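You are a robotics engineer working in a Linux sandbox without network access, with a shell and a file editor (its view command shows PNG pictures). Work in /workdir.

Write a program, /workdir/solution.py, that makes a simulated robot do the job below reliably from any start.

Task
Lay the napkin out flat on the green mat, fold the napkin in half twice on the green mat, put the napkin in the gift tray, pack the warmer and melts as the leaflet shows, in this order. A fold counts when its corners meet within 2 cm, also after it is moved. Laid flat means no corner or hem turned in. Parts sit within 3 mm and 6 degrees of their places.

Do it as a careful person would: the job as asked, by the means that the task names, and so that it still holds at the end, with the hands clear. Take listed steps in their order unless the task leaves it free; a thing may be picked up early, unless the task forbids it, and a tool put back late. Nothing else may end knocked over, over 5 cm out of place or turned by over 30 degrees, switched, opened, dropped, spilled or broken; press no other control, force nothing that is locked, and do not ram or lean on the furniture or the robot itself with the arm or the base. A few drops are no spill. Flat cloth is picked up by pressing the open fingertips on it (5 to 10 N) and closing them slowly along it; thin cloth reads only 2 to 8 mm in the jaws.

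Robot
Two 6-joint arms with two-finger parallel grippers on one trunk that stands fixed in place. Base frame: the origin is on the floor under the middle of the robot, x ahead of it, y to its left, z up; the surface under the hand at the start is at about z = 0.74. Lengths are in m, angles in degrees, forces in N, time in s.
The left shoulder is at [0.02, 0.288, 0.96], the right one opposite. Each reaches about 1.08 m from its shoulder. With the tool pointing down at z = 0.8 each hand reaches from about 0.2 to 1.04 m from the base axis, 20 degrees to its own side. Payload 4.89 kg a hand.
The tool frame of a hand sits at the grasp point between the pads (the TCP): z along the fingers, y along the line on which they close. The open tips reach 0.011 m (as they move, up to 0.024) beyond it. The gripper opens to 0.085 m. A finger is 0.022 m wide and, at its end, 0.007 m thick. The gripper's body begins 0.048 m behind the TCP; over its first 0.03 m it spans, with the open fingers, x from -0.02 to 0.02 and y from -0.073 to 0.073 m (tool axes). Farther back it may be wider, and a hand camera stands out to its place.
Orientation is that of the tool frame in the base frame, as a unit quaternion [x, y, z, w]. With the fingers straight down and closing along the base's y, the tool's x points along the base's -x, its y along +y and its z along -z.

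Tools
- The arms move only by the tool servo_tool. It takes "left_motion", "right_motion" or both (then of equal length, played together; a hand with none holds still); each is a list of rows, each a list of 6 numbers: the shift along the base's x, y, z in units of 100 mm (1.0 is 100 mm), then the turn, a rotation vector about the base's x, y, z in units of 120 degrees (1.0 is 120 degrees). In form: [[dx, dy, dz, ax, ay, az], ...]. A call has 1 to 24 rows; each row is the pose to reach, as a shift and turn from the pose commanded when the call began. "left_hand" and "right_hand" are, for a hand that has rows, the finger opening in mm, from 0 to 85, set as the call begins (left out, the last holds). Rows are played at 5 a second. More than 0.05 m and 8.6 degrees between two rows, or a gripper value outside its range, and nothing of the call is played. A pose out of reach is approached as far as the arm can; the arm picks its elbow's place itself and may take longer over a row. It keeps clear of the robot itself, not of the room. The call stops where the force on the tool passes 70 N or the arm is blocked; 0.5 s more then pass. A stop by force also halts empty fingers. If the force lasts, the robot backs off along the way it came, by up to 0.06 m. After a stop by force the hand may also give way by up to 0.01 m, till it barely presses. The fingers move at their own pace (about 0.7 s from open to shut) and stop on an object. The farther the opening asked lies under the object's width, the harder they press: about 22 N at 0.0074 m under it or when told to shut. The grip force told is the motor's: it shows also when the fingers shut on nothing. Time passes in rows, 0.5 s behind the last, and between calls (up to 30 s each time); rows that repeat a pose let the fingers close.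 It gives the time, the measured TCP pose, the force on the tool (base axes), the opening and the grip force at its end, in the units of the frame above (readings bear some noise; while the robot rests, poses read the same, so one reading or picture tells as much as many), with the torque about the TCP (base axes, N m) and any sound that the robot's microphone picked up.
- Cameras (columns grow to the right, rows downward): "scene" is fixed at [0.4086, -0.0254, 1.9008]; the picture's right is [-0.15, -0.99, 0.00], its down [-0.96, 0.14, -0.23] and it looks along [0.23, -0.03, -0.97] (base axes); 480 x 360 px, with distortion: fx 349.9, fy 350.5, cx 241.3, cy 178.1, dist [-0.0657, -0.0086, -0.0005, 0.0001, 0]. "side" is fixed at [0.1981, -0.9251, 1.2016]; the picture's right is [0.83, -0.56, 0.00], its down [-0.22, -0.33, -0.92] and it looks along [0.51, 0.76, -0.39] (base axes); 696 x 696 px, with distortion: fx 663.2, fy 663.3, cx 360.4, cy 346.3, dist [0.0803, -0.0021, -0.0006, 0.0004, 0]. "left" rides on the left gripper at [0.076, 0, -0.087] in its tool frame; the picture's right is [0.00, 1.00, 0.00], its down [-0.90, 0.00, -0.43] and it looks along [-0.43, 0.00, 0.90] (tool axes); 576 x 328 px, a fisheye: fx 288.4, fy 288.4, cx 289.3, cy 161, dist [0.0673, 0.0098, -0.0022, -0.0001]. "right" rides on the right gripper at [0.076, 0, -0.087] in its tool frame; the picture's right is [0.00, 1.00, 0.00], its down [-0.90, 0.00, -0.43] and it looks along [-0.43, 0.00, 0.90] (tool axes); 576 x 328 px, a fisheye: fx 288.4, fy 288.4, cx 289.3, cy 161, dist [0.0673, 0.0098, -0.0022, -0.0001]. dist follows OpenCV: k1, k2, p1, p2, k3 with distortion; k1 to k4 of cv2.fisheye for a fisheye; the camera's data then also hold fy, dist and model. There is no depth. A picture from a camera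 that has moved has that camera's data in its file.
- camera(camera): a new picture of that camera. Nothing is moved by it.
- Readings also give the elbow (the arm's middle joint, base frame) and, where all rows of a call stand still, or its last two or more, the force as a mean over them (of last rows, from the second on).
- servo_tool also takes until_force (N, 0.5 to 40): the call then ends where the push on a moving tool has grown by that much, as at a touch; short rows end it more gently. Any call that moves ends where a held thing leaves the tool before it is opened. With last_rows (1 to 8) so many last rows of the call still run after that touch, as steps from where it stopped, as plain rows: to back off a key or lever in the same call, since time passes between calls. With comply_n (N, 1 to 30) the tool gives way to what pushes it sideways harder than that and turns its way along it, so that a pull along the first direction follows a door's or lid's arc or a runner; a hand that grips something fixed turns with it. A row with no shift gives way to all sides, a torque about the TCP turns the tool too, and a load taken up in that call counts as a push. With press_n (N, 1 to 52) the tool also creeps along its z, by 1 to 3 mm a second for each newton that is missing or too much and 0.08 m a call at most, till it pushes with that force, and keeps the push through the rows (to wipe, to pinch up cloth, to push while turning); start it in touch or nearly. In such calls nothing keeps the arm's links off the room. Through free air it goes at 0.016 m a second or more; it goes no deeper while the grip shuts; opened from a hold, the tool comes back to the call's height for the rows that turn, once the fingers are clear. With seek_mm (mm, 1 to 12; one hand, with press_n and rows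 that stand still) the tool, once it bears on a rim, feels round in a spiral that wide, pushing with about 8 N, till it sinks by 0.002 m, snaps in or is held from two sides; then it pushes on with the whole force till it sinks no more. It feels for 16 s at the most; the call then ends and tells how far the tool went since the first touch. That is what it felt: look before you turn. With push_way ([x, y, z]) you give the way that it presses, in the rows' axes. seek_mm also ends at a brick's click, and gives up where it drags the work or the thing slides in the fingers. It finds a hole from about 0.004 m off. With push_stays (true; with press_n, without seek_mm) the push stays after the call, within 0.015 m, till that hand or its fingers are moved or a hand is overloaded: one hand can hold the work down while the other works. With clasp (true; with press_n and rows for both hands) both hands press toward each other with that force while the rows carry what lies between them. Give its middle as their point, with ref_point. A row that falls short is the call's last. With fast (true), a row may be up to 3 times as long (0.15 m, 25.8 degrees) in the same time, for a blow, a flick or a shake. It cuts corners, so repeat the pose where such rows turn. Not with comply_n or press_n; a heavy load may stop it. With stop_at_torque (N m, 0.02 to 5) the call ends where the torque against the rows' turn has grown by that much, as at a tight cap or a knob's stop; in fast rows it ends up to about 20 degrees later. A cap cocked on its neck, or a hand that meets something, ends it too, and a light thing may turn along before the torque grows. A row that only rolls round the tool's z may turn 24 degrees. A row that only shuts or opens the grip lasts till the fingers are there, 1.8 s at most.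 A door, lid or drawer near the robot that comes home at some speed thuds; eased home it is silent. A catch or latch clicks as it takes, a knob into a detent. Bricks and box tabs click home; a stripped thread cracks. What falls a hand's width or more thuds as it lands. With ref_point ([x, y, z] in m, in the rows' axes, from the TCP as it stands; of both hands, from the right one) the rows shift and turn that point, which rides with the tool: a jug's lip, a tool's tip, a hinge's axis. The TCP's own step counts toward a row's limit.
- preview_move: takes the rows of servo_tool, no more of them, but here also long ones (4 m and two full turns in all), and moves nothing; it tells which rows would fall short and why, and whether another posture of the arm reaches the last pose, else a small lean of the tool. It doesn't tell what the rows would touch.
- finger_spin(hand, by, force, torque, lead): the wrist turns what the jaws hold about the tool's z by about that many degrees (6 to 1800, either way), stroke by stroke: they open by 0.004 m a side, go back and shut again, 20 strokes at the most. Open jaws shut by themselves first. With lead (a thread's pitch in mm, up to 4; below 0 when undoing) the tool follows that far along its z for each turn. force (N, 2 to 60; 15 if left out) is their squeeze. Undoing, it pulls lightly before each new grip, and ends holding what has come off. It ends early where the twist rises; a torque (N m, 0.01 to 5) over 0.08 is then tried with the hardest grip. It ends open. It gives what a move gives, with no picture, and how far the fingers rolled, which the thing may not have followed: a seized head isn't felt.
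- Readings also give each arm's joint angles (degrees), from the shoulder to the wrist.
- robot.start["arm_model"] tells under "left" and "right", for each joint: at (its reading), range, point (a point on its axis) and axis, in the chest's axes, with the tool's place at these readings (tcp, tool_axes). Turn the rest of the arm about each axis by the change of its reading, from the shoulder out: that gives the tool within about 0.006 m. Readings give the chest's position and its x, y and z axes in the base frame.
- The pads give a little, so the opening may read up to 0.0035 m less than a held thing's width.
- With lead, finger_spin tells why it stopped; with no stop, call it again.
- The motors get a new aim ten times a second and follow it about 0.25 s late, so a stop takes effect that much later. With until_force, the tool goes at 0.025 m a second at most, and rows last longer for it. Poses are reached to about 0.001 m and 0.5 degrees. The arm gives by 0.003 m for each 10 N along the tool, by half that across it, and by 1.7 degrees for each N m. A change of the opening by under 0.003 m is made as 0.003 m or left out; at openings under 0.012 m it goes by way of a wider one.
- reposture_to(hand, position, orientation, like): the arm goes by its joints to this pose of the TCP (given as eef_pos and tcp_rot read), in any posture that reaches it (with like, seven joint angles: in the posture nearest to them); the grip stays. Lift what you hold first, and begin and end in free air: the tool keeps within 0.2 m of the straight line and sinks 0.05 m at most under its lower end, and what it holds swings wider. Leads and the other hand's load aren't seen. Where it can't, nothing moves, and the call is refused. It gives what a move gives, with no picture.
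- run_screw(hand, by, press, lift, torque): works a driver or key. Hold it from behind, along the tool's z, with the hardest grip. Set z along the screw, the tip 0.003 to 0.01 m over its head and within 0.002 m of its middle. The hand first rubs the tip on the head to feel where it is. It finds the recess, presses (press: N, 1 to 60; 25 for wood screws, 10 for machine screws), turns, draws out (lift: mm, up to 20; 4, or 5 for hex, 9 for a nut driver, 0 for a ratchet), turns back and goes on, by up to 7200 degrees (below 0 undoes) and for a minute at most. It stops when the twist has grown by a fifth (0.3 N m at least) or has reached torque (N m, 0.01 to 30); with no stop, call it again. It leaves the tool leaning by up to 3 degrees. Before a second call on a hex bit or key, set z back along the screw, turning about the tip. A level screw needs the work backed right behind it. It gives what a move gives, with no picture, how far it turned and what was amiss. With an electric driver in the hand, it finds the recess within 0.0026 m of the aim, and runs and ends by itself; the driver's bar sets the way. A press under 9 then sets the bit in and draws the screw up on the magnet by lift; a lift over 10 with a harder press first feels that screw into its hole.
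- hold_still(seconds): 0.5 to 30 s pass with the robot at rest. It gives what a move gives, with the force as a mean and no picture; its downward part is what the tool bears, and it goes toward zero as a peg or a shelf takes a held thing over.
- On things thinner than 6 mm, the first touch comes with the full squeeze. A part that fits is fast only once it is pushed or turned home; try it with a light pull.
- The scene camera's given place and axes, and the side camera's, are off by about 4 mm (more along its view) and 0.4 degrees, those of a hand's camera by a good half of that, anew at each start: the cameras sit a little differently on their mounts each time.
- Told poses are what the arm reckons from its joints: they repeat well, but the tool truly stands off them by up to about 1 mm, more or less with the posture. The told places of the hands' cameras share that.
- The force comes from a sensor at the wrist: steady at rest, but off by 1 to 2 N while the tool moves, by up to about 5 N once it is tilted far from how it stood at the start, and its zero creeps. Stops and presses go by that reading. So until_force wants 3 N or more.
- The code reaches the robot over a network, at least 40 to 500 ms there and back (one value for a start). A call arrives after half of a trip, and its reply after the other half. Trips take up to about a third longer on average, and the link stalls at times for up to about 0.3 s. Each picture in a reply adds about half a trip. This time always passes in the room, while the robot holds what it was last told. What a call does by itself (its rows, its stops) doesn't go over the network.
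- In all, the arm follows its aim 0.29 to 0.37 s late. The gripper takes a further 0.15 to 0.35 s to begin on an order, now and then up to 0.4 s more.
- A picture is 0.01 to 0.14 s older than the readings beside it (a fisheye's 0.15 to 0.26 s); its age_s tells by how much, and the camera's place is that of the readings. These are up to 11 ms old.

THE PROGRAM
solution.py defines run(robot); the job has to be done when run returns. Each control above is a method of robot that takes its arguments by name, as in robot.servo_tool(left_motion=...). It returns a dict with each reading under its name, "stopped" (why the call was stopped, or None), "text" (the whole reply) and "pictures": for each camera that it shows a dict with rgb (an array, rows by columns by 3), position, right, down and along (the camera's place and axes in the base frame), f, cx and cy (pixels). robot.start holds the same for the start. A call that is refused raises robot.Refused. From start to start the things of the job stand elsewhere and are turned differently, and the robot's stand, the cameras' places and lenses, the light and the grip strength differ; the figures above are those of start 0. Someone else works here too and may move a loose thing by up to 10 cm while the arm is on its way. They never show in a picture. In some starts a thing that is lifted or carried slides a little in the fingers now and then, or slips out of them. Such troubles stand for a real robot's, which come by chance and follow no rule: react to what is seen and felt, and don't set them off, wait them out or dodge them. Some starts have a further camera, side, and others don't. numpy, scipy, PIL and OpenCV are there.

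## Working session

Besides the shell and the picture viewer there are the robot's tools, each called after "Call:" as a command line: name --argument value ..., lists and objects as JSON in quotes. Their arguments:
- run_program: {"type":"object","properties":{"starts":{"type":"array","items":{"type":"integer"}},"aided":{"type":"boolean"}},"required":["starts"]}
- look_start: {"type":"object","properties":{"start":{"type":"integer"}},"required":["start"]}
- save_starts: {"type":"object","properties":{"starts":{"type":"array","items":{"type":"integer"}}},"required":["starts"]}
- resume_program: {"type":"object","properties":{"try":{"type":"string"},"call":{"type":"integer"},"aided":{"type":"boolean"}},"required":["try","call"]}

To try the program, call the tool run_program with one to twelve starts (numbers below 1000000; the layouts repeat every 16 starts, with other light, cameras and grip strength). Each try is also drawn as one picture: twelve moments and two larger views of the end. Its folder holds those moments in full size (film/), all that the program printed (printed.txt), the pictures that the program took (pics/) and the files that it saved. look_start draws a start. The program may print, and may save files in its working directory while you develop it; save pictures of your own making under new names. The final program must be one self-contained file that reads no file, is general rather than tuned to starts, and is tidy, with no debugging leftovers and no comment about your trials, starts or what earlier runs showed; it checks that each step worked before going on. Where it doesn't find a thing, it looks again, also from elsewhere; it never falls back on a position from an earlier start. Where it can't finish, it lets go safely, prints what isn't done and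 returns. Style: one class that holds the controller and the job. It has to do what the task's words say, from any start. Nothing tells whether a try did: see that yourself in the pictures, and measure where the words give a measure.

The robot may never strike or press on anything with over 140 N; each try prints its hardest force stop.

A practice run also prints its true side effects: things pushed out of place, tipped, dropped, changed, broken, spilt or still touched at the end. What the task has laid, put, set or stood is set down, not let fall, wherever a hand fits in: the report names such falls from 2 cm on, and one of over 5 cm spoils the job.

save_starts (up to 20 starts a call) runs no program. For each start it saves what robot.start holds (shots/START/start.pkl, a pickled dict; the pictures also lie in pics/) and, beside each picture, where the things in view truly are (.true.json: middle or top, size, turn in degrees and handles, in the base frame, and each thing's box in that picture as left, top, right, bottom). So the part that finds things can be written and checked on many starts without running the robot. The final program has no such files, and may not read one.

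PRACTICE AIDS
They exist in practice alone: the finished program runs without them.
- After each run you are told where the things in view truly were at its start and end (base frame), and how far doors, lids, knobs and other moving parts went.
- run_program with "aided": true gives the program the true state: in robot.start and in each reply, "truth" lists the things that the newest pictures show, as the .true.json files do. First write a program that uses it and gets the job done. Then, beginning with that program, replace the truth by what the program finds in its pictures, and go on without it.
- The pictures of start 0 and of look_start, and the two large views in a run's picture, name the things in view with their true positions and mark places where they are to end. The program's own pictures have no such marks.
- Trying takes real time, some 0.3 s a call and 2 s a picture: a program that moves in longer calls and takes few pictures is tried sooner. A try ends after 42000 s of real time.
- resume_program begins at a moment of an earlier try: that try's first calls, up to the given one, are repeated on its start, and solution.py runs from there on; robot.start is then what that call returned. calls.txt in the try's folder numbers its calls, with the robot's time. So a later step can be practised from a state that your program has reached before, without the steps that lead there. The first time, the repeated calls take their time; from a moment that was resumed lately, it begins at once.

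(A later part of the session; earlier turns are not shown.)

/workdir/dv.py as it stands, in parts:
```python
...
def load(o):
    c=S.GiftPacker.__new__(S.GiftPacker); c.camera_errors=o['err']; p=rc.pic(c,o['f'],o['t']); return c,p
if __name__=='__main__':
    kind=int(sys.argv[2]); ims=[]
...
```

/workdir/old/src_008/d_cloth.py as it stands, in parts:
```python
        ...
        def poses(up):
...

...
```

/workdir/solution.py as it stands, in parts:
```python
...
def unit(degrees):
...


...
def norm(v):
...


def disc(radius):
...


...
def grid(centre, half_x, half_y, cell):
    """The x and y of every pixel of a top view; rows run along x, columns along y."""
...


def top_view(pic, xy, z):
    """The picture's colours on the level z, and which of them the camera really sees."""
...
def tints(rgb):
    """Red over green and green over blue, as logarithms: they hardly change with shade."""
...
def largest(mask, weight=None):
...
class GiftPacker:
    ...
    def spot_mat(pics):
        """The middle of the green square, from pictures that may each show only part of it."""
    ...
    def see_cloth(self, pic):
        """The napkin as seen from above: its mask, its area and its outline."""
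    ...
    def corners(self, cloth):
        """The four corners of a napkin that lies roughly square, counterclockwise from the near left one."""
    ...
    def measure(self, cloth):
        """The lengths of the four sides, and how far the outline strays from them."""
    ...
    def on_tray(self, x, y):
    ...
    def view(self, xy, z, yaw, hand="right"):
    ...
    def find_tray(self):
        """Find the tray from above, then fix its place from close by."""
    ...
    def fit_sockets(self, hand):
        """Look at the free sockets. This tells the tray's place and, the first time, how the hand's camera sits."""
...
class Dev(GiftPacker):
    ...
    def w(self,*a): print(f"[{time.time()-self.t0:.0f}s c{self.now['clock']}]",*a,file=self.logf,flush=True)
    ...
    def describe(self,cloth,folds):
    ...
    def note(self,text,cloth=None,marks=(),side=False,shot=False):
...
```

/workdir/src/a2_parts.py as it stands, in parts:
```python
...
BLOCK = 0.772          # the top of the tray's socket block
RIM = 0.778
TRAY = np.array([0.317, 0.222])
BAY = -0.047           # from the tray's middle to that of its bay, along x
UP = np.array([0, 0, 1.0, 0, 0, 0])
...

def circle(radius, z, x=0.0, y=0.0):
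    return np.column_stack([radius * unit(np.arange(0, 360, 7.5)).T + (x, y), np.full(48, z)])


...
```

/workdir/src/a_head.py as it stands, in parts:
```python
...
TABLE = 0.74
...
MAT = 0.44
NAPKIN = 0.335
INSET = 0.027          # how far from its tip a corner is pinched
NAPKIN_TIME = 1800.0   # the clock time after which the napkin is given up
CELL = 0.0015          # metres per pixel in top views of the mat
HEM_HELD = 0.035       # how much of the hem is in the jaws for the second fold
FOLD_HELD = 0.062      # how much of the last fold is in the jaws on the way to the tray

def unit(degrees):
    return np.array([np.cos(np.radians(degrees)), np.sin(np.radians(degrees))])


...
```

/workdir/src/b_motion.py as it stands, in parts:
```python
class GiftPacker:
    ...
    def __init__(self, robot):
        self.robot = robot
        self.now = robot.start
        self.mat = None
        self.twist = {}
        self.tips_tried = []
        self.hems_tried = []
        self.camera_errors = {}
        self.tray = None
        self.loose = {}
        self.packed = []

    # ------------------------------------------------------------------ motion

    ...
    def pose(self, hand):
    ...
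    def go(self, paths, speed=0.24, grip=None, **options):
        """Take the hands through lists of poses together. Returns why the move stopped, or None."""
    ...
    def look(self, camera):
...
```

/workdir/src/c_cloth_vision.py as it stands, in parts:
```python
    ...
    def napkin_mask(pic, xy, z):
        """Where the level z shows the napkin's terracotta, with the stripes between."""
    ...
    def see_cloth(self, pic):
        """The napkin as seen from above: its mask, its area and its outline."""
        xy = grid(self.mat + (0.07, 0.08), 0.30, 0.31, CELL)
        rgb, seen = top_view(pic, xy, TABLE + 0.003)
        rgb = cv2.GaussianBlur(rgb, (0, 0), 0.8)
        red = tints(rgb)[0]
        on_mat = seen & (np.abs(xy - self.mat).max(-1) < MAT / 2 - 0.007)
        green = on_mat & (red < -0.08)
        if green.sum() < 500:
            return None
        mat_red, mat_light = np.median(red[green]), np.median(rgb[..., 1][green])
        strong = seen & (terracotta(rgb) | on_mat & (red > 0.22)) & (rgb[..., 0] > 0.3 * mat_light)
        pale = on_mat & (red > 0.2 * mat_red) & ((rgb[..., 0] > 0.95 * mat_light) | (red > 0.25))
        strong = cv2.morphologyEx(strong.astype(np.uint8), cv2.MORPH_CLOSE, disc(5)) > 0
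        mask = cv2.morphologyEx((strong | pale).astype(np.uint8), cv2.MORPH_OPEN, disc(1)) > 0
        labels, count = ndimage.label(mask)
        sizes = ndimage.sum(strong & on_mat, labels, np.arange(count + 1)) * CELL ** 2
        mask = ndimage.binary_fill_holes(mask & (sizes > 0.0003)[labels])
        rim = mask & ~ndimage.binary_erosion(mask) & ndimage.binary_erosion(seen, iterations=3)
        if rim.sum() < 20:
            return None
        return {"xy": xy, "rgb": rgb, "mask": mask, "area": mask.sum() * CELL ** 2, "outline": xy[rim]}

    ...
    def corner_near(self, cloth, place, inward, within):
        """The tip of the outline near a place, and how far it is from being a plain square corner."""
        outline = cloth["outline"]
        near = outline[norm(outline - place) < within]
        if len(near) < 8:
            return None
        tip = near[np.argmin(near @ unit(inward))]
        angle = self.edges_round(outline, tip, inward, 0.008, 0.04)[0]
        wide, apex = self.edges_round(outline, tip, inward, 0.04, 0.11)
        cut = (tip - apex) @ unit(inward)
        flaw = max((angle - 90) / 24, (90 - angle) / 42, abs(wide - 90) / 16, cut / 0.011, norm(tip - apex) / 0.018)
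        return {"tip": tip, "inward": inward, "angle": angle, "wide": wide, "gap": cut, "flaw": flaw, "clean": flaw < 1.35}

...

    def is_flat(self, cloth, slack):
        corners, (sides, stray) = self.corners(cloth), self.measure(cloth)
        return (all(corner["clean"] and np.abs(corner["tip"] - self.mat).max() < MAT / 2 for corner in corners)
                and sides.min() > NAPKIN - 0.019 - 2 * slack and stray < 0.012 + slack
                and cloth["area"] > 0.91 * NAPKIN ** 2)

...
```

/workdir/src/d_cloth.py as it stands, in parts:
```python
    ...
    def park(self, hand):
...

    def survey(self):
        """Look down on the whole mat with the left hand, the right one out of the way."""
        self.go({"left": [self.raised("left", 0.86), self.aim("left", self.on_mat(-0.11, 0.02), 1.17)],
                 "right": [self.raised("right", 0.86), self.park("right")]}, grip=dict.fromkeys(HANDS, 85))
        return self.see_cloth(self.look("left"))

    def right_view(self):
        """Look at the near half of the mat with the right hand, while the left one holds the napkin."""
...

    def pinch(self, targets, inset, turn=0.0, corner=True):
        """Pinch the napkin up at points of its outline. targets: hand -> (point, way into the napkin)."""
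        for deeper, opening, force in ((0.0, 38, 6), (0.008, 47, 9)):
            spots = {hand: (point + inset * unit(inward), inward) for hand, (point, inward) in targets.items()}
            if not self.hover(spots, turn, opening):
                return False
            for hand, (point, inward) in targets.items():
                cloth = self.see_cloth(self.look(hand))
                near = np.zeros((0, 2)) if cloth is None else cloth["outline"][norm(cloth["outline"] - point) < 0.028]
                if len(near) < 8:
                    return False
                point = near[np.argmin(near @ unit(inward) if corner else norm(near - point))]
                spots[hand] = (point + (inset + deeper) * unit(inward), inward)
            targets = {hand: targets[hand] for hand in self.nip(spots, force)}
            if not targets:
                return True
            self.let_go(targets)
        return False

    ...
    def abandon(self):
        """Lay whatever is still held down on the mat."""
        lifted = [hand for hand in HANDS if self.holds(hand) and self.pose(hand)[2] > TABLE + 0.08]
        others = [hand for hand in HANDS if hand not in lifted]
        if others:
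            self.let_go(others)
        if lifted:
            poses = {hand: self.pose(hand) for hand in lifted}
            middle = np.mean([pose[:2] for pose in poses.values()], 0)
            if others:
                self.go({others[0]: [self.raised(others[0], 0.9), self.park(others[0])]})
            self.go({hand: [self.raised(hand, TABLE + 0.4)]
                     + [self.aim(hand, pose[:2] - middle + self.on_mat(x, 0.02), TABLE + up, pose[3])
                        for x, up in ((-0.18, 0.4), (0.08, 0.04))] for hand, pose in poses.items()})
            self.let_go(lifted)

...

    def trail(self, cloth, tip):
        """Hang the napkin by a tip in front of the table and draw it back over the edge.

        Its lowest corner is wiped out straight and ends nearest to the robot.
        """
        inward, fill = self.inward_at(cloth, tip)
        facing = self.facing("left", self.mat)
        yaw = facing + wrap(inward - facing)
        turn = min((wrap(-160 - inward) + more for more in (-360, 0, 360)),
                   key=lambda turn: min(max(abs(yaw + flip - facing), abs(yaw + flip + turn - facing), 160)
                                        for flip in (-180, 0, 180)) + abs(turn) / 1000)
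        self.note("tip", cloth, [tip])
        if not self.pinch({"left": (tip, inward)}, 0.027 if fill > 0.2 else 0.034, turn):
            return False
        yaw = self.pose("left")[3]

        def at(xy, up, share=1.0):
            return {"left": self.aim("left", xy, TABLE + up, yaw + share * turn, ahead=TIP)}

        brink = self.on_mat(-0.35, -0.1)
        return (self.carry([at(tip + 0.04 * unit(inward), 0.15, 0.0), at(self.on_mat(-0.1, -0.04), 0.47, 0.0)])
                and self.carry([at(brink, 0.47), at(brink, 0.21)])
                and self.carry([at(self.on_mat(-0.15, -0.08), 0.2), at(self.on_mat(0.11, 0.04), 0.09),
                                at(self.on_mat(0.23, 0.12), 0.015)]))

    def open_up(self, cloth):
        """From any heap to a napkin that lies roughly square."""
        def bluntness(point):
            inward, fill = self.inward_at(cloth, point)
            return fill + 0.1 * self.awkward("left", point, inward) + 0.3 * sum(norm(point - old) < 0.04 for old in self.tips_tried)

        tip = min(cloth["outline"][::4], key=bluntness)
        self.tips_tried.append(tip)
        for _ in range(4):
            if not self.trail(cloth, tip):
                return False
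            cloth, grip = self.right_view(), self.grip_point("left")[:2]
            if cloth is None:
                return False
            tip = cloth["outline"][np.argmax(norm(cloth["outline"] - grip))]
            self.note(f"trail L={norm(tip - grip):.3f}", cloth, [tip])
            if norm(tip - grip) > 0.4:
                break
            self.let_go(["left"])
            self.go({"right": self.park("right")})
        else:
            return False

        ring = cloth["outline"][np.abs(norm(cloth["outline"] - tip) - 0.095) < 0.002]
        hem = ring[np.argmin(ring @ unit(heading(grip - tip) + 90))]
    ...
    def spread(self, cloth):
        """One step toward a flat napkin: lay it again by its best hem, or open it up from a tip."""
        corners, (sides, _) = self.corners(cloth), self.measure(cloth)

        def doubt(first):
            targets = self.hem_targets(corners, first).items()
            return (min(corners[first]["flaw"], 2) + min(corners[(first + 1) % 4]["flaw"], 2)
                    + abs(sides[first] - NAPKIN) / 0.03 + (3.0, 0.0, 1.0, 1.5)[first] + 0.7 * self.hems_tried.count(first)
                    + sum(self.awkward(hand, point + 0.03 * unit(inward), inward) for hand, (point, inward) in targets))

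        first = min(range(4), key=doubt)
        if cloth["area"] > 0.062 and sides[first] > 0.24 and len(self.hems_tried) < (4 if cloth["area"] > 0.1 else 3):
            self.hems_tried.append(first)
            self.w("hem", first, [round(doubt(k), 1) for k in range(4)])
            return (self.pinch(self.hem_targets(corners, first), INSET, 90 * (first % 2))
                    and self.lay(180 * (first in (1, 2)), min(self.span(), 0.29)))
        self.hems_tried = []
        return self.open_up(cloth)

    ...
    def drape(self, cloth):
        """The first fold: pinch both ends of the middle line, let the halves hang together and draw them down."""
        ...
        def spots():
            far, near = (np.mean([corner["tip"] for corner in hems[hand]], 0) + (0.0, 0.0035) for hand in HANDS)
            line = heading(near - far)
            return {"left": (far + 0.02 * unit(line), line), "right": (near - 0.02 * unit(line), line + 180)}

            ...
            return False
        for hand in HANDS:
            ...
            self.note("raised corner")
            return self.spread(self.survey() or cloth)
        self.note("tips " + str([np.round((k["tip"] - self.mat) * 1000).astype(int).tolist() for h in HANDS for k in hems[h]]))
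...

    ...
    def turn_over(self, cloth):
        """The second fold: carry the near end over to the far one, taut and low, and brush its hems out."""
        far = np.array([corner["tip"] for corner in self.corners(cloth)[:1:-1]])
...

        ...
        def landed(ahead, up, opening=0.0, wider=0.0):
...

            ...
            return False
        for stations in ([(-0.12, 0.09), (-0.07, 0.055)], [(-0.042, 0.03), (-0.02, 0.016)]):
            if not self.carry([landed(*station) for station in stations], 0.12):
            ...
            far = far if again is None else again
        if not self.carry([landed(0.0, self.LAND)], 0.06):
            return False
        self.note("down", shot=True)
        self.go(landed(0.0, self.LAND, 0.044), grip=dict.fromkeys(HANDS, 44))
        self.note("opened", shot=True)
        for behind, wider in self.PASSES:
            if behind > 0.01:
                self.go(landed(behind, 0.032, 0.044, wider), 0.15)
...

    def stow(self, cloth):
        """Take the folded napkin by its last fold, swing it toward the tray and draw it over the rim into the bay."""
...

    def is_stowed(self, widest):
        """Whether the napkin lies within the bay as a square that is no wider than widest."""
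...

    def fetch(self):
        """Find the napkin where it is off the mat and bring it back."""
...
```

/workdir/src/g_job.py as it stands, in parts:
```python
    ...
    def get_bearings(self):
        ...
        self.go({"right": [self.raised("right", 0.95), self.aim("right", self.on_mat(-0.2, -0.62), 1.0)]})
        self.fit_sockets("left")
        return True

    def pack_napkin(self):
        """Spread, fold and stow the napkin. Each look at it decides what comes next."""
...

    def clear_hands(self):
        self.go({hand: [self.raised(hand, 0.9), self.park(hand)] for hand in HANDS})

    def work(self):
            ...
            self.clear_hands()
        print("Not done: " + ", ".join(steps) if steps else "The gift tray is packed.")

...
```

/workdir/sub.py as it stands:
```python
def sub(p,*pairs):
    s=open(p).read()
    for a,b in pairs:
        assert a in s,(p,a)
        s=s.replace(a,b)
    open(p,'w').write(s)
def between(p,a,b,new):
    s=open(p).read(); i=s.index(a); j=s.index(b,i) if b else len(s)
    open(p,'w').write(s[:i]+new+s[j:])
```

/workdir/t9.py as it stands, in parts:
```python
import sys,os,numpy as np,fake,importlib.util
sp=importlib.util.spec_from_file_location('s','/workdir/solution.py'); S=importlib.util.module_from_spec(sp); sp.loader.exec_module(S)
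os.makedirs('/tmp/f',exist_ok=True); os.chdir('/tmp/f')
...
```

View /workdir/v/b77.png

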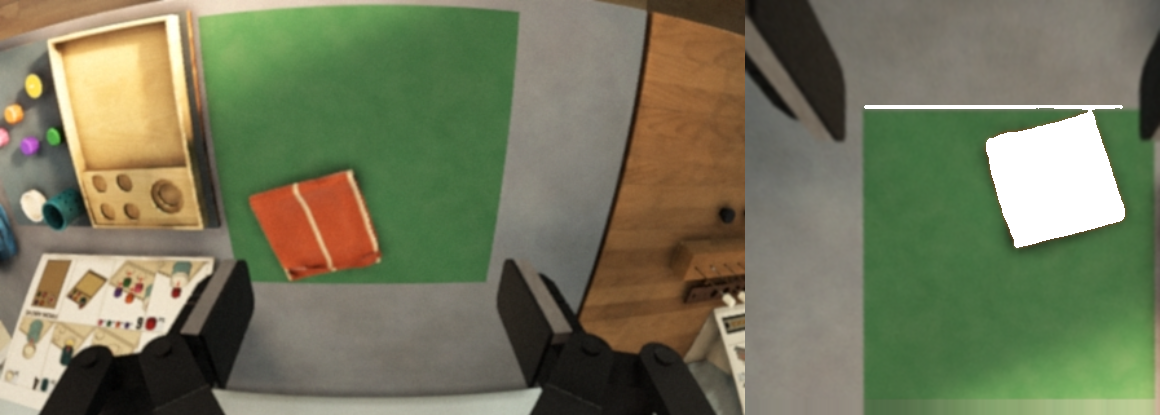

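```bash
cd /workdir && cat > ie3.py <<'E'
import sys,numpy as np,cv2,solution as S
from solution import *
from dv import D,load
def layers(pic, centre, z, inward, TH=0.04):
    xy = grid(centre, 0.15, 0.15, 0.001)
    rgb, seen = top_view(pic, xy, z)
    rgb = cv2.GaussianBlur(rgb, (0, 0), 0.8)
    red, yellow = tints(rgb)
    dyed = seen & (red > 0.5) & (red > 0.75 * yellow)
    dyed &= largest(cv2.morphologyEx(np.uint8(dyed), cv2.MORPH_CLOSE, disc(9)))
    if dyed.sum() < 12000: return None
    stripes = (seen & (red > 0.0) & (red < 0.35) & (yellow < np.median(yellow[dyed]) - 0.21) & (rgb[..., 0] > 0.8*np.median(rgb[..., 0][dyed]))
               & (cv2.dilate(np.uint8(dyed), disc(9)) > 0))
    mask = cv2.morphologyEx(np.uint8(dyed | stripes), cv2.MORPH_CLOSE, disc(4))
    mask = ndimage.binary_fill_holes(largest(cv2.morphologyEx(mask, cv2.MORPH_OPEN, disc(2))))
    plain = np.float32(ndimage.binary_erosion(dyed, iterations=2))
    light = np.log(rgb[..., 0] + rgb[..., 1] + 10) * plain
    wide, fine = (cv2.GaussianBlur(light, (0, 0), s) / (cv2.GaussianBlur(plain, (0, 0), s) + 1e-6) for s in (2.5, 0.7))
    lines, count = ndimage.label((wide - fine > TH) & (plain > 0), np.ones((3, 3)))
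    hems = (lines > 0) & (np.bincount(lines.ravel()) >= 15)[lines]
    depth = ndimage.distance_transform_edt(mask) * 0.001
    corner = xy[mask][np.argmin(xy[mask] @ unit(inward))]
    out = norm(xy - corner)
    near = max(depth[hems & (out < 0.055)].max(initial=0), depth[stripes & (out < 0.06)].max(initial=0) - 0.007)
    far = (hems & (depth > 0.04) & (out < 0.15)).sum()
    sides = np.array(cv2.minAreaRect(np.float32(xy[mask]) * 1000)[1])
    im=rgb.astype(np.uint8)[...,::-1].copy(); im[~mask]//=3; im[hems]=(255,0,0); im[stripes&mask]=(0,255,255)
    return near, far, sides, mask.sum(), im
if __name__=='__main__':
  ims=[]
  for o in D:
    if o['kind']!=3: continue
    c,p=load(o); C=o['C']; mid=c.mat+(-.113,-.355); Dm=np.linalg.norm(C[:,None]-C,axis=-1)
    r=[layers(p,mid,0.762,-45,th) for th in (0.025,0.035,0.05)]
    if r[0] is None: print(o['run'],None); continue
    print(o['run'],'true %3d/%3d'%(Dm.max(),np.linalg.norm((C[:,None]-C)[...,:2],axis=-1).max()),'top in by',(C[:,1].max()-C[3,1]).astype(int),(C[3,0]-C[:,0].min()).astype(int),'z',int(C[3,2]-19),'near',[round(q[0]*1000) for q in r],'far',[int(q[1]) for q in r],np.round(r[0][2]),r[0][3])
    im=np.ascontiguousarray(r[1][4][30:270,30:270][::-1,::-1]); cv2.putText(im,f"{o['run']} {Dm.max():.0f}",(2,236),0,0.45,(255,255,255),1); ims.append(im)
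  ims=ims[-18:]
  cv2.imwrite('v/e3.png',np.vstack([np.hstack(ims[k:k+6]) for k in range(0,len(ims),6)]))
  L=[(.698,.098),(.798,.148),(.748,.148),(.648,.098),(.748,.298),(.798,.248),(.748,.298),(.698,.148),(.648,.148),(.798,.248),(.748,.148),(.748,.148),(.598,.248),(.648,.248),(.698,.248),(.798,.148)]
  E=[]
  for o in D:
    if o['kind']==0 and o['run'][:3] in ('037','050'):
        c,p=load(o); t=np.array(L[int(o['run'][-2:])%16]); E.append([*(c.mat-t)*1000,*(c.spot_mat([p])-t)*1000])
  print(np.round(E).astype(int).T)
E
python3 ie3.py
```

```text
033_32 true  49/ 48 top in by 1 0 z 12 near [25, 25, 25] far [0, 0, 0] [170. 176.] 27726
033_33 true  92/ 90 top in by 0 0 z 1 near [0, 0, 0] far [0, 0, 0] [192. 225.] 33842
033_35 true 100/100 top in by 0 0 z 0 near [0, 0, 0] far [26, 0, 0] [188. 207.] 30896
033_36 true  24/ 21 top in by 12 0 z 12 near [4, 4, 0] far [0, 0, 0] [175. 177.] 28635
033_38 true  90/ 89 top in by 0 0 z 7 near [2, 2, 2] far [0, 0, 0] [200. 210.] 31844
033_40 true  46/ 46 top in by 1 0 z 4 near [1, 1, 1] far [0, 0, 0] [178. 175.] 28871
033_45 true  45/ 45 top in by 10 0 z 8 near [21, 20, 1] far [0, 0, 0] [192. 173.] 28684
033_46 true  44/ 39 top in by 14 0 z 21 near [4, 0, 0] far [0, 0, 0] [175. 195.] 30516
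037_65 true  26/ 22 top in by 15 13 z 13 near [15, 12, 12] far [0, 0, 0] [163. 183.] 26788
037_66 true  27/ 23 top in by 22 2 z 12 near [34, 24, 24] far [18, 0, 0] [178. 179.] 25408
037_69 true  32/ 25 top in by 22 11 z 21 near [28, 27, 27] far [0, 0, 0] [167. 172.] 23443
037_70 true  35/ 32 top in by 32 4 z 17 near [22, 22, 15] far [0, 0, 0] [131. 168.] 18291
037_71 true  32/ 28 top in by 27 11 z 21 near [36, 36, 22] far [117, 49, 0] [179. 156.] 25149
037_72 true  29/ 25 top in by 25 4 z 16 near [33, 22, 22] far [0, 0, 0] [167. 174.] 26686
037_73 true  37/ 37 top in by 28 8 z 12 near [26, 26, 8] far [0, 0, 0] [188. 178.] 28087
037_74 true  17/ 15 top in by 14 0 z 16 near [21, 12, 12] far [129, 64, 0] [157. 180.] 24169
037_75 true  30/ 29 top in by 21 11 z 17 near [16, 16, 16] far [0, 0, 0] [164. 179.] 24414
049_77 true 107/103 top in by 47 8 z 0 near [6, 4, 0] far [0, 0, 0] [217. 220.] 29995
049_83 true  26/ 26 top in by 6 7 z 12 near [22, 22, 22] far [0, 0, 0] [171. 181.] 29137
049_85 true  63/ 63 top in by 20 24 z 3 near [19, 0, 0] far [0, 0, 0] [194. 183.] 28149
050_66 true  21/ 16 top in by 16 5 z 14 near [14, 14, 14] far [54, 0, 0] [171. 165.] 25700
050_70 true 151/148 top in by 140 61 z 29 near [12, 10, 0] far [329, 176, 26] [165. 170.] 24330
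050_72 true  79/ 79 top in by 79 19 z 4 near [37, 37, 37] far [79, 33, 0] [184. 177.] 30472
050_75 true  50/ 49 top in by 17 10 z 15 near [21, 21, 20] far [0, 0, 0] [175. 194.] 28314
050_83 true  16/ 16 top in by 15 0 z 2 near [14, 13, 13] far [0, 0, 0] [170. 161.] 25264
050_86 true 174/173 top in by 152 89 z 28 near [13, 13, 13] far [516, 353, 167] [175. 172.] 27329
050_87 true  33/ 33 top in by 26 26 z 4 near [36, 27, 26] far [23, 0, 0] [202. 175.] 29784
[[ 2 -1 -3 -4  0  0 -2 -1  2 -6 -1 -3  0  0 -2 -1 -6 10 23 -2 -4 -4]
 [ 2  3 -3  2 -2  0  0  3  0 -2  3 -3 -2  0  0  3 -2  4  2 -4  6  2]
 [ 2  2  4  2  0  0  2  2  4  0  0  0  2  0  0  4 -2  0  0  0  0  0]
 [ 0  2 -2  2 -4 -2 -2  2 -2 -2  2  0  0 -2  0  2 -2 -2  0 -2  0 -2]]
```

View /workdir/v/e3.png

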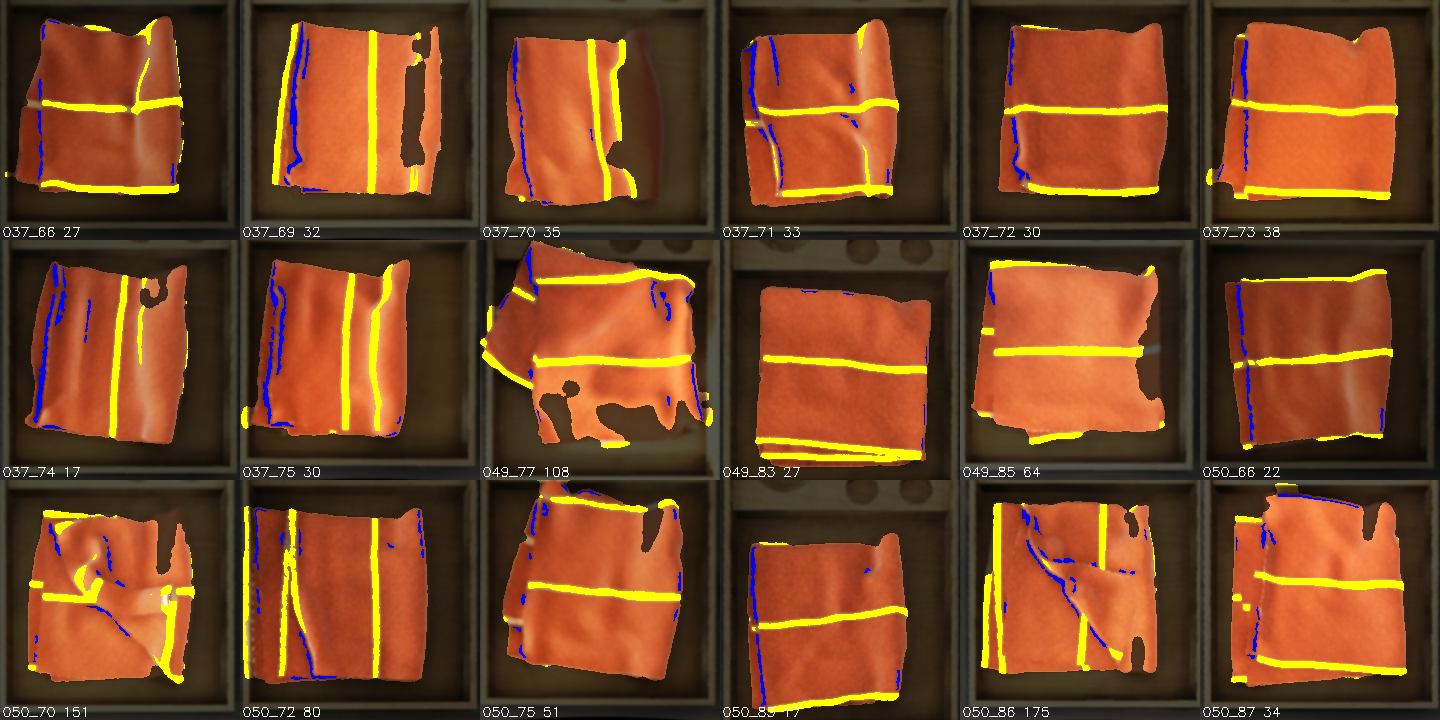

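```bash
cd /workdir && python3 - <<'E'
from sub import sub
sub('ie3.py',("    mask = ndimage.binary_fill_holes(largest(cv2.morphologyEx(mask, cv2.MORPH_OPEN, disc(2))))\n","    mask = cv2.fillConvexPoly(mask*0, cv2.convexHull(cv2.findNonZero(cv2.morphologyEx(mask, cv2.MORPH_OPEN, disc(4)))), 1) > 0\n"))
E
cat > ie4.py <<'E'
import numpy as np,cv2
from solution import *
from dv import D,load
from ie3 import layers
seen=set()
for kind in (3,2):
  for o in D:
    if o['kind']!=kind or o['run'][:3] not in ('034','037','050') or (o['run'],kind) in seen: continue
    seen.add((o['run'],kind)); c,p=load(o); C=o['C']; Dm=np.linalg.norm(C[:,None]-C,axis=-1)
    if kind==3: r=layers(p,c.mat+(-.113,-.355),0.762,-45,0.035); ex=''
    else:
        cl=c.see_cloth(p); K=c.corners(cl); s,stray=c.measure(cl); r=layers(p,np.mean([k['tip'] for k in K],0),0.744,K[3]['inward'],0.025)
        ex=f"sides {np.round(s*1000).astype(int)} stray {stray*1000:.0f} flaw {K[3]['flaw']:.1f} dx {(C[1:,0]-C[0,0]).astype(int)} dy {(C[1:,1]-C[0,1]).astype(int)}"
    if r is None: print(o['run'],None); continue
    print(kind,o['run'],'true %3d/%3d'%(Dm.max(),np.linalg.norm((C[:,None]-C)[...,:2],axis=-1).max()),'near %2d far %3d'%(r[0]*1000,r[1]),np.round(r[2]),ex)
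E
python3 ie4.py
```

```text
3 037_65 true  26/ 22 near 15 far   0 [163. 182.] 
3 037_66 true  27/ 23 near 27 far   0 [168. 178.] 
3 037_69 true  32/ 25 near 29 far   0 [166. 170.] 
3 037_70 true  35/ 32 near 24 far  18 [131. 168.] 
3 037_71 true  32/ 28 near 36 far  52 [180. 157.] 
3 037_72 true  29/ 25 near 23 far   0 [169. 173.] 
3 037_73 true  37/ 37 near 37 far   0 [188. 179.] 
3 037_74 true  17/ 15 near 16 far  79 [157. 180.] 
3 037_75 true  30/ 29 near 26 far   0 [165. 178.] 
3 050_66 true  21/ 16 near 16 far   0 [171. 165.] 
3 050_70 true 151/148 near 10 far 211 [166. 171.] 
3 050_72 true  79/ 79 near 37 far  52 [184. 177.] 
3 050_75 true  50/ 49 near 21 far   0 [176. 194.] 
3 050_83 true  16/ 16 near 14 far   0 [171. 162.] 
3 050_86 true 174/173 near 14 far 393 [172. 175.] 
3 050_87 true  33/ 33 near 27 far  10 [202. 175.] 
2 034_53 true  22/ 20 near 13 far   0 [169. 167.] sides [164 164 161 153] stray 8 flaw 0.7 dx [ -2  -3 -20] dy [ 5  0 -1]
2 034_54 true  15/ 14 near  0 far   0 [166. 175.] sides [152 162 162 164] stray 19 flaw 0.8 dx [ 1 -8 -4] dy [10  9 14]
2 034_55 true 294/294 near  2 far   0 [170. 309.] sides [152 331 165 293] stray 16 flaw 0.2 dx [   0 -294 -288] dy [ 4 21 20]
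034_56 None
2 034_57 true  35/ 27 near 42 far   0 [173. 171.] sides [164 170 162 162] stray 15 flaw 1.1 dx [  1  -1 -25] dy [ 5 -5 -5]
2 034_58 true  30/ 30 near  7 far   0 [175. 169.] sides [168 159 177 162] stray 9 flaw 0.8 dx [29 14 16] dy [-10  14  13]
2 034_60 true  16/ 15 near 12 far  12 [171. 164.] sides [164 159 171 165] stray 7 flaw 0.7 dx [-9  4 -8] dy [ 8 12  3]
2 034_62 true  16/  6 near  1 far   0 [168. 165.] sides [164 159 164 164] stray 6 flaw 0.4 dx [ 0 -1 -6] dy [3 2 1]
2 034_63 true  15/ 14 near  7 far   0 [171. 171.] sides [169 156 162 161] stray 11 flaw 1.0 dx [ 3 11  7] dy [  1  -9 -10]
2 037_64 true  32/ 32 near 21 far   0 [171. 173.] sides [165 155 160 179] stray 11 flaw 0.6 dx [ -6  18 -12] dy [ 7 -4  9]
2 037_65 true  24/ 14 near 12 far   0 [169. 169.] sides [167 164 156 168] stray 9 flaw 1.0 dx [-7  4 -9] dy [11  1  3]
2 037_66 true  23/ 20 near 13 far   0 [177. 168.] sides [168 153 161 173] stray 8 flaw 1.1 dx [-5 13  2] dy [10  1 -5]
2 037_69 true  17/  8 near 20 far   0 [173. 173.] sides [165 164 157 167] stray 11 flaw 0.6 dx [-2 -3 -1] dy [7 8 4]
2 037_70 true  25/ 24 near 45 far  30 [171. 170.] sides [166 162 149 170] stray 11 flaw 1.1 dx [-12  10 -11] dy [ 5 -5 -5]
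2 037_71 true  36/ 31 near 25 far   0 [175. 170.] sides [164 166 149 173] stray 14 flaw 0.6 dx [ -4  13 -17] dy [11  6 -4]
2 037_72 true  27/ 21 near 11 far   0 [165. 164.] sides [165 169 160 165] stray 6 flaw 0.4 dx [  2   5 -14] dy [ 7  3 -8]
2 037_73 true  33/ 33 near 10 far   0 [173. 168.] sides [169 161 147 176] stray 16 flaw 1.2 dx [-10  20   2] dy [ 6 -8  0]
2 037_74 true  25/ 23 near 39 far  24 [170. 173.] sides [166 161 157 171] stray 10 flaw 0.8 dx [ 0 19 11] dy [  1 -12 -17]
2 037_75 true  59/ 58 near 21 far   0 [170. 180.] sides [168 163 152 179] stray 10 flaw 0.7 dx [27 53 39] dy [36 24 19]
2 050_66 true  20/ 12 near  1 far   0 [173. 167.] sides [170 161 168 161] stray 8 flaw 0.4 dx [ 6 -3 -4] dy [7 1 0]
2 050_70 true 155/155 near  0 far 240 [167. 170.] sides [167 164 158 166] stray 10 flaw 1.0 dx [ -19   -5 -125] dy [  5  -1 -92]
2 050_71 true  23/ 23 near 10 far   0 [170. 171.] sides [170 168 166 167] stray 5 flaw 0.2 dx [  6 -17 -14] dy [ 4  3 -2]
2 050_72 true  69/ 69 near 32 far   0 [167. 169.] sides [169 162 167 165] stray 4 flaw 0.1 dx [ -1 -10 -67] dy [  7   5 -15]
2 050_73 true  37/ 37 near 22 far   0 [174. 190.] sides [156 179 129 178] stray 22 flaw 0.7 dx [ 26 -11   7] dy [ -3 -10  -3]
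2 050_75 true  36/ 36 near  3 far   0 [176. 184.] sides [164 154 179 157] stray 17 flaw 1.5 dx [ 18 -12   0] dy [-22  -1  -8]
2 050_77 true  37/ 30 near 20 far   0 [178. 156.] sides [421 173 383   2] stray 100 flaw 5.6 dx [-12  -5 -30] dy [ 3 -3 -5]
2 050_83 true  10/  8 near  3 far   0 [171. 168.] sides [168 167 165 164] stray 6 flaw 0.2 dx [ 3 -1 -4] dy [5 4 7]
2 050_85 true  10/  8 near  0 far   0 [169. 169.] sides [165 165 164 165] stray 5 flaw 0.2 dx [5 1 0] dy [7 5 8]
2 050_86 true 174/173 near 15 far 237 [158. 172.] sides [170 165 159 172] stray 10 flaw 0.6 dx [ -12   -6 -114] dy [   3   -9 -131]
050_87 None
```

```bash
cd /workdir && cp -r src old/src_050 && python3 - <<'E'
from sub import sub
import re
sub('src/a_head.py',
("""NAPKIN_TIME = 1800.0   # the clock time after which the napkin is given up
""","""PATIENCE = 1200.0      # the clock time up to which a fold that is not neat is done again
NAPKIN_TIME = 1700.0   # the clock time after which the napkin is given up
"""),
("HEM_HELD = 0.035       # how much of the hem is in the jaws for the second fold","HEM_HELD = 0.028       # how far short of the far hem the fingers land in the second fold"))
sub('src/b_motion.py',("        self.packed = []\n","        self.packed = []\n        self.doubts = []\n"))

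s=open('src/c_cloth_vision.py').read()
i=s.index("    def is_flat(")
s=s[:i]+'''    def unflatness(self, cloth):
        """How far the napkin is from lying flat on the mat. Up to 1 is good, as with the next two measures."""
        corners, (sides, stray) = self.corners(cloth), self.measure(cloth)
        if max(np.abs(corner["tip"] - self.mat).max() for corner in corners) > MAT / 2:
            return np.inf
        return max(max(corner["flaw"] for corner in corners) / 1.35, (NAPKIN - sides.min()) / 0.019, stray / 0.012,
                   (1 - cloth["area"] / NAPKIN ** 2) / 0.09)

    def misfold(self, cloth, times):
        """How far the outline is from that of a napkin folded so many times, its open corners to the left."""
        corners, (sides, stray) = self.corners(cloth), self.measure(cloth)
        if times == 2:
            return max(np.abs(sides - 0.163).max() / 0.015, stray / 0.014)
        return max(np.abs(sides - [0.165, 0.335, 0.165, 0.333]).max() / 0.012, stray / 0.012,
                   corners[0]["flaw"], corners[3]["flaw"])

    def stagger(self, pic, centre, z, inward):
        """How far the layers of the twice folded napkin are from covering each other.

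        A hem that lies short of those below shows as a dark line or a stripe within the outline.
        inward is the way into the napkin from its four corners.
        """
        xy = grid(centre, 0.15, 0.15, 0.001)
        rgb, seen = top_view(pic, xy, z)
        rgb = cv2.GaussianBlur(rgb, (0, 0), 0.8)
        red, yellow = tints(rgb)
        dyed = seen & (red > 0.5) & (red > 0.75 * yellow)
        dyed &= largest(cv2.morphologyEx(np.uint8(dyed), cv2.MORPH_CLOSE, disc(9)))
        if dyed.sum() < 12000:
            return np.inf
        stripes = (seen & (red > 0.0) & (red < 0.35) & (yellow < np.median(yellow[dyed]) - 0.21)
                   & (rgb[..., 0] > 0.8 * np.median(rgb[..., 0][dyed])) & (cv2.dilate(np.uint8(dyed), disc(9)) > 0))
        mask = cv2.morphologyEx(cv2.morphologyEx(np.uint8(dyed | stripes), cv2.MORPH_CLOSE, disc(4)), cv2.MORPH_OPEN, disc(4))
        mask = cv2.fillConvexPoly(np.zeros_like(mask), cv2.convexHull(cv2.findNonZero(mask)), 1) > 0
        plain = np.float32(ndimage.binary_erosion(dyed, iterations=2))
        light = np.log(rgb[..., 0] + rgb[..., 1] + 10) * plain
        around, here = (cv2.GaussianBlur(light, (0, 0), blur) / (cv2.GaussianBlur(plain, (0, 0), blur) + 1e-6)
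                        for blur in (2.5, 0.7))
        lines = ndimage.label((around - here > 0.035) & (plain > 0), np.ones((3, 3)))[0]
        hems = (lines > 0) & (np.bincount(lines.ravel()) >= 15)[lines]
        depth = ndimage.distance_transform_edt(mask) * 0.001
        out = norm(xy - xy[mask][np.argmin(xy[mask] @ unit(inward))])
        short = max(depth[hems & (out < 0.055)].max(initial=0.0), depth[stripes & (out < 0.06)].max(initial=0.0) - 0.007)
        creases = (hems & (depth > 0.04) & (out < 0.15)).sum()
        longest = max(cv2.minAreaRect(np.float32(xy[mask]) * 1000)[1]) / 1000
        self.note(f"stagger short {short * 1000:.0f} creases {creases} longest {longest * 1000:.0f} at {np.round((xy[out == 0][0] - self.mat) * 1000)}")
        return max(short / 0.018, creases / 130, (longest - NAPKIN / 2) / 0.018)

'''
s=s.replace('''        return {"tip": tip, "inward": inward, "angle": angle, "wide": wide, "gap": cut, "flaw": flaw, "clean": flaw < 1.35}''','''        return {"tip": tip, "inward": inward, "flaw": flaw}''')
s=s.replace("MAT / 2 - 0.007)","MAT / 2 - 0.009)")
open('src/c_cloth_vision.py','w').write(s)

sub('src/d_cloth.py',
('''    def survey(self):
        """Look down on the whole mat with the left hand, the right one out of the way."""''','''    def survey(self):
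        """A picture of the whole mat from the left hand, the right one out of the way."""'''),
('''        return self.see_cloth(self.look("left"))

    def right_view''','''        return self.look("left")

    def right_view'''),
('''    def pinch(self, targets, inset, turn=0.0, corner=True):
        """Pinch the napkin up at points of its outline. targets: hand -> (point, way into the napkin)."""
        for deeper, opening, force in ((0.0, 38, 6), (0.008, 47, 9)):''','''    def pinch(self, targets, inset, turn=0.0, corner=True, press=6):
        """Pinch the napkin up at points of its outline. targets: hand -> (point, way into the napkin)."""
        for deeper, opening, force in ((0.0, 38, press), (0.008, 47, 9)):'''),
('''            middle = np.mean([pose[:2] for pose in poses.values()], 0)
''','''            middle = np.mean([pose[:2] for pose in poses.values()], 0) + (0.03, 0.1) * np.array(lifted == ["right"])
'''),
('''    def trail(self, cloth, tip):
        """Hang the napkin by a tip in front of the table and draw it back over the edge.

        Its lowest corner is wiped out straight and ends nearest to the robot.
        """''','''    def trail(self, cloth, tip, peel):
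        """Hang the napkin by a tip in front of the table and draw it back over the edge.

        Its lowest corner is wiped out straight and ends nearest to the robot.
        To peel layers apart, the pinch is firm and well inside the tip, where it takes the top one alone.
        """'''),
('''        if not self.pinch({"left": (tip, inward)}, 0.027 if fill > 0.2 else 0.034, turn):''','''        inset = 0.062 if peel else INSET if fill > 0.2 else 0.034
        if not self.pinch({"left": (tip, inward)}, inset, turn, press=9 if peel else 6):'''),
('''    def open_up(self, cloth):
        """From any heap to a napkin that lies roughly square."""''','''    def open_up(self, cloth, folded=False):
        """From any heap, or from a poor fold, to a napkin that lies roughly square."""'''),
('''        tip = min(cloth["outline"][::4], key=bluntness)
        self.tips_tried.append(tip)
        for _ in range(4):
            if not self.trail(cloth, tip):''','''        tip = self.corners(cloth)[3]["tip"] if folded else min(cloth["outline"][::4], key=bluntness)
        self.tips_tried.append(tip)
        self.hems_tried = []
        length = 0.0
        for attempt in range(6):
            peel = length < 0.37 and attempt in (2, 4) or folded and attempt == 0
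            if not self.trail(cloth, tip, peel):'''),
('''            self.note(f"trail L={norm(tip - grip):.3f}", cloth, [tip])
            if norm(tip - grip) > 0.4:''','''            length = norm(tip - grip)
            self.note(f"trail L={length:.3f}{'p' * peel}", cloth, [tip])
            if length > 0.4 and not peel:'''),
('''        self.hems_tried = []
        return self.open_up(cloth)''','''        return self.open_up(cloth)'''),
(''' for corner in hems[hand]], 0) + (0.0, 0.0035) for hand''',''' for corner in hems[hand]], 0) for hand'''),
('''self.spread(self.survey() or cloth)''','''self.spread(self.see_cloth(self.survey()) or cloth)'''),
('''        """The second fold: carry the near end over to the far one, taut and low, and brush its hems out."""''',
 '''        """The second fold: carry the near end over to the far one and brush its hems out.

        They are laid a little beyond the far hems, since the top layers draw back on the way to the tray.
        """'''),
('''([(-0.12, 0.09), (-0.07, 0.055)], [(-0.042, 0.03), (-0.02, 0.016)])''','''([(-0.11, 0.098), (-0.06, 0.063)], [(-0.031, 0.034)])'''),
('''[landed(0.0, self.LAND)]''','''[landed(0.0, 0.013)]'''),
('''        self.go(landed(0.0, self.LAND, 0.044), grip''','''        self.go(landed(0.0, 0.013, 0.044), grip'''),
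('''        for behind, wider in self.PASSES:
            if behind > 0.01:''','''        for behind, wider in ((0.006, 0.0), (0.016, 0.012)):
            if wider:'''),
)
s=open('src/d_cloth.py').read()
i=s.index("    def is_stowed("); j=s.index("    def fetch(")
s=s[:i]+'''    def stagger_on_mat(self, cloth):
        corners = self.corners(cloth)
        pic = self.view(corners[3]["tip"] - (0.01, 0.06), 0.94, -90, "left")
        return self.stagger(pic, np.mean([corner["tip"] for corner in corners], 0), TABLE + 0.003, corners[3]["inward"])

    def stagger_in_tray(self):
        """The stagger of the stowed napkin, seen aslant from its open end; endless if it is not within the bay."""
        bay, turn = self.on_tray(BAY, 0.0), np.degrees(self.tray[5])
        self.go({"left": self.park("left")})
        self.stagger(self.view(self.on_tray(BAY - 0.02, 0.01), 0.96, -90), bay, BAY_FLOOR + 0.002, turn - 45)  #D
        pic = self.view(self.on_tray(BAY - 0.02, 0.12), 0.95, -90)
        xy = grid(bay, 0.17, 0.17, CELL)
        cloth = xy[largest(self.napkin_mask(pic, xy, BAY_FLOOR + 0.006))]
        farthest = np.abs((cloth - bay) @ np.column_stack([unit(turn), unit(turn + 90)])).max(initial=0.0)
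        self.note(f"stowed {farthest:.3f}")
        return self.stagger(pic, bay, BAY_FLOOR + 0.002, turn - 45) if farthest < 0.122 else np.inf

'''+s[j:]
open('src/d_cloth.py','w').write(s)
sub('src/a2_parts.py',("RIM = 0.778\n","RIM = 0.778\nBAY_FLOOR = 0.758\n"))

s=open('src/g_job.py').read()
i=s.index("    def pack_napkin("); j=s.index("    def clear_hands(")
s=s[:i]+'''    def leeway(self):
        """How much a measure of the napkin may exceed its limit: more as the time for doing it again runs out."""
        return np.interp(self.now["clock"] / PATIENCE, [0.5, 0.95, 1.0], [1.0, 1.25, 2.5])

    def folds_in(self, cloth, before):
        """How often the napkin is folded: as often as before or once more. 0 if it lies flat, None if it is amiss."""
        if self.unflatness(cloth) < min(self.leeway(), 1.5):
            return 0
        if before in (0, 1) and self.misfold(cloth, 1) < self.leeway():
            return 1
        if before in (1, 2) and self.misfold(cloth, 2) < self.leeway() and self.stagger_on_mat(cloth) < self.leeway():
            return 2
        return None

    def pack_napkin(self):
        """Spread, fold and stow the napkin. Each look at it decides what comes next."""
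        folds = None
        while self.now["clock"] < NAPKIN_TIME:
            cloth = self.see_cloth(self.survey())
            if cloth is None:
                folds = None
                if not self.fetch():
                    return False
                continue
            before, folds = folds, self.folds_in(cloth, folds)
            self.describe(cloth, folds)
            if folds is None and before is not None and cloth["area"] < 0.07:
                done = self.open_up(cloth, folded=True)
            elif folds is None:
                done = self.spread(cloth)
            elif folds < 2:
                done = self.turn_over(cloth) if folds else self.drape(cloth)
            else:
                done = self.find_tray() and self.stow(cloth)
                stagger = self.stagger_in_tray() if done else np.inf
                if self.keep(stagger):  #D
                    continue  #D
                if stagger < self.leeway():
                    self.doubts += ["the napkin's corners may not meet within 2 cm"] * int(stagger > 1.1)
                    return True
            if not done:
                self.note("abandon", shot=True)
                self.abandon()
        return False

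'''+s[j:]
s=s.replace('''        self.fit_sockets("left")
        return True''','''        self.fit_sockets("left")
        mat = self.spot_mat([self.survey()])
        self.mat = self.mat if mat is None else mat
        return True''')
s=s.replace('''"The gift tray is packed.")''','''"The gift tray is packed.", *self.doubts, sep="\\n")''')
open('src/g_job.py','w').write(s)
E
cat > mk.sh <<'E'
#!/bin/sh
cd /workdir; python3 - "$1" <<'P'
import sys,ast,re
r=lambda n: open(f'src/{n}.py').read()
h=r('a_head'); i=h.index('\n\ndef unit'); p=r('a2_parts'); j=p.index('\n\ndef circle')
s=h[:i]+p[:j]+h[i:].rstrip('\n')+'\n'+p[j:]+''.join(r(n) for n in ('b_motion','c_cloth_vision','d_cloth','e_parts_vision','f_pack','g_job'))
if sys.argv[1]!='final': s+=r('z_dev')+r('x_common')+r(sys.argv[1])
else:
    s=''.join(l for l in s.splitlines(True) if not re.match(r'\s*self\.(note|w|report|describe)\(|\s*self\.fits =',l) and not l.rstrip().endswith('#D'))
    s=re.sub(r'\n*(    # -{20,})',r'\n\n\1',s); s=re.sub(r'\n{3,}(    \S)',r'\n\n\1',s); s=s.rstrip('\n')+'\n'
ast.parse(s); open('solution.py','w').write(s)
P
E
cat > src/run32.py <<'E'
def run(robot):
    c=Dev(robot); c.fits=[]; c.CAP=5700; c.keep=lambda s: (c.w('GATE tray',round(float(s),2)),True)[1]
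    folds_in=c.folds_in
    def lenient(cloth,before):
        c.w('GATE flat %.2f f1 %.2f f2 %.2f'%(c.unflatness(cloth),c.misfold(cloth,1),c.misfold(cloth,2)))
        if before in (1,2) and c.misfold(cloth,2)<1.5:
            s=c.stagger_on_mat(cloth); c.w('GATE mat',round(float(s),2)); return 2 if s<1.4 else None
        return folds_in(cloth,before)
    c.folds_in=lenient
    try: c.work()
    except TimeoutError: print('cap')
E
./mk.sh run32; cat t9.py; grep -n '"clean"\|"gap"\|is_flat\|is_folded\|is_stowed' solution.py
```

```text
import sys,os,numpy as np,fake,importlib.util
sp=importlib.util.spec_from_file_location('s','/workdir/solution.py'); S=importlib.util.module_from_spec(sp); sp.loader.exec_module(S)
os.makedirs('/tmp/f',exist_ok=True); os.chdir('/tmp/f')
M=np.array([.648,.148]); u=S.unit
FLAT=[[-.21,.18],[-.21,-.15],[.12,-.15],[.12,.18]]; HALF=[[-.19,.05],[-.19,-.112],[.145,-.112],[.145,.05]]
for j in map(int,sys.argv[1:]):
    os.chdir('/workdir'); f=fake.Fake(8,None); os.chdir('/tmp/f'); o=f.servo_tool
    def st(o=o,**a):
        n=o(**a)
        for h in S.HANDS:
            if h+'_hand' in a: n[h+'_grasp_force']=20*(a[h+'_hand']<1)
        return n
    f.servo_tool=st
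    c=S.Dev(f); c.mat=M; c.fits=[]; c.LAND=0.014; c.PASSES=[(0.006,0.0),(0.016,0.012)]
    Q=[[-.02,.05],[-.02,-.112],[.145,-.112],[.145,.05]]
    def poly():
        L=open('log.txt').read()
        if ' brushed' in L: return Q
        if ' swept' in L: return [[-.05,.05],[-.05,-.112],[.145,-.112],[.145,.05]]
        return HALF if ' tips' in L else FLAT
    f.pics=lambda s,cam: fake.render(s,cam,poly(),M)
    c.tray=S.state_at([*c.on_mat(-0.066,-0.355),0.0]); c.find_tray=lambda: True; c.is_stowed=lambda w: True
    S.NAPKIN_TIME=200; print(c.pack_napkin())
    os.system("grep -E 'VAR| N[0-9]|SHORT' log.txt | sed 's/TRUE.*//' | cut -c1-190")
```

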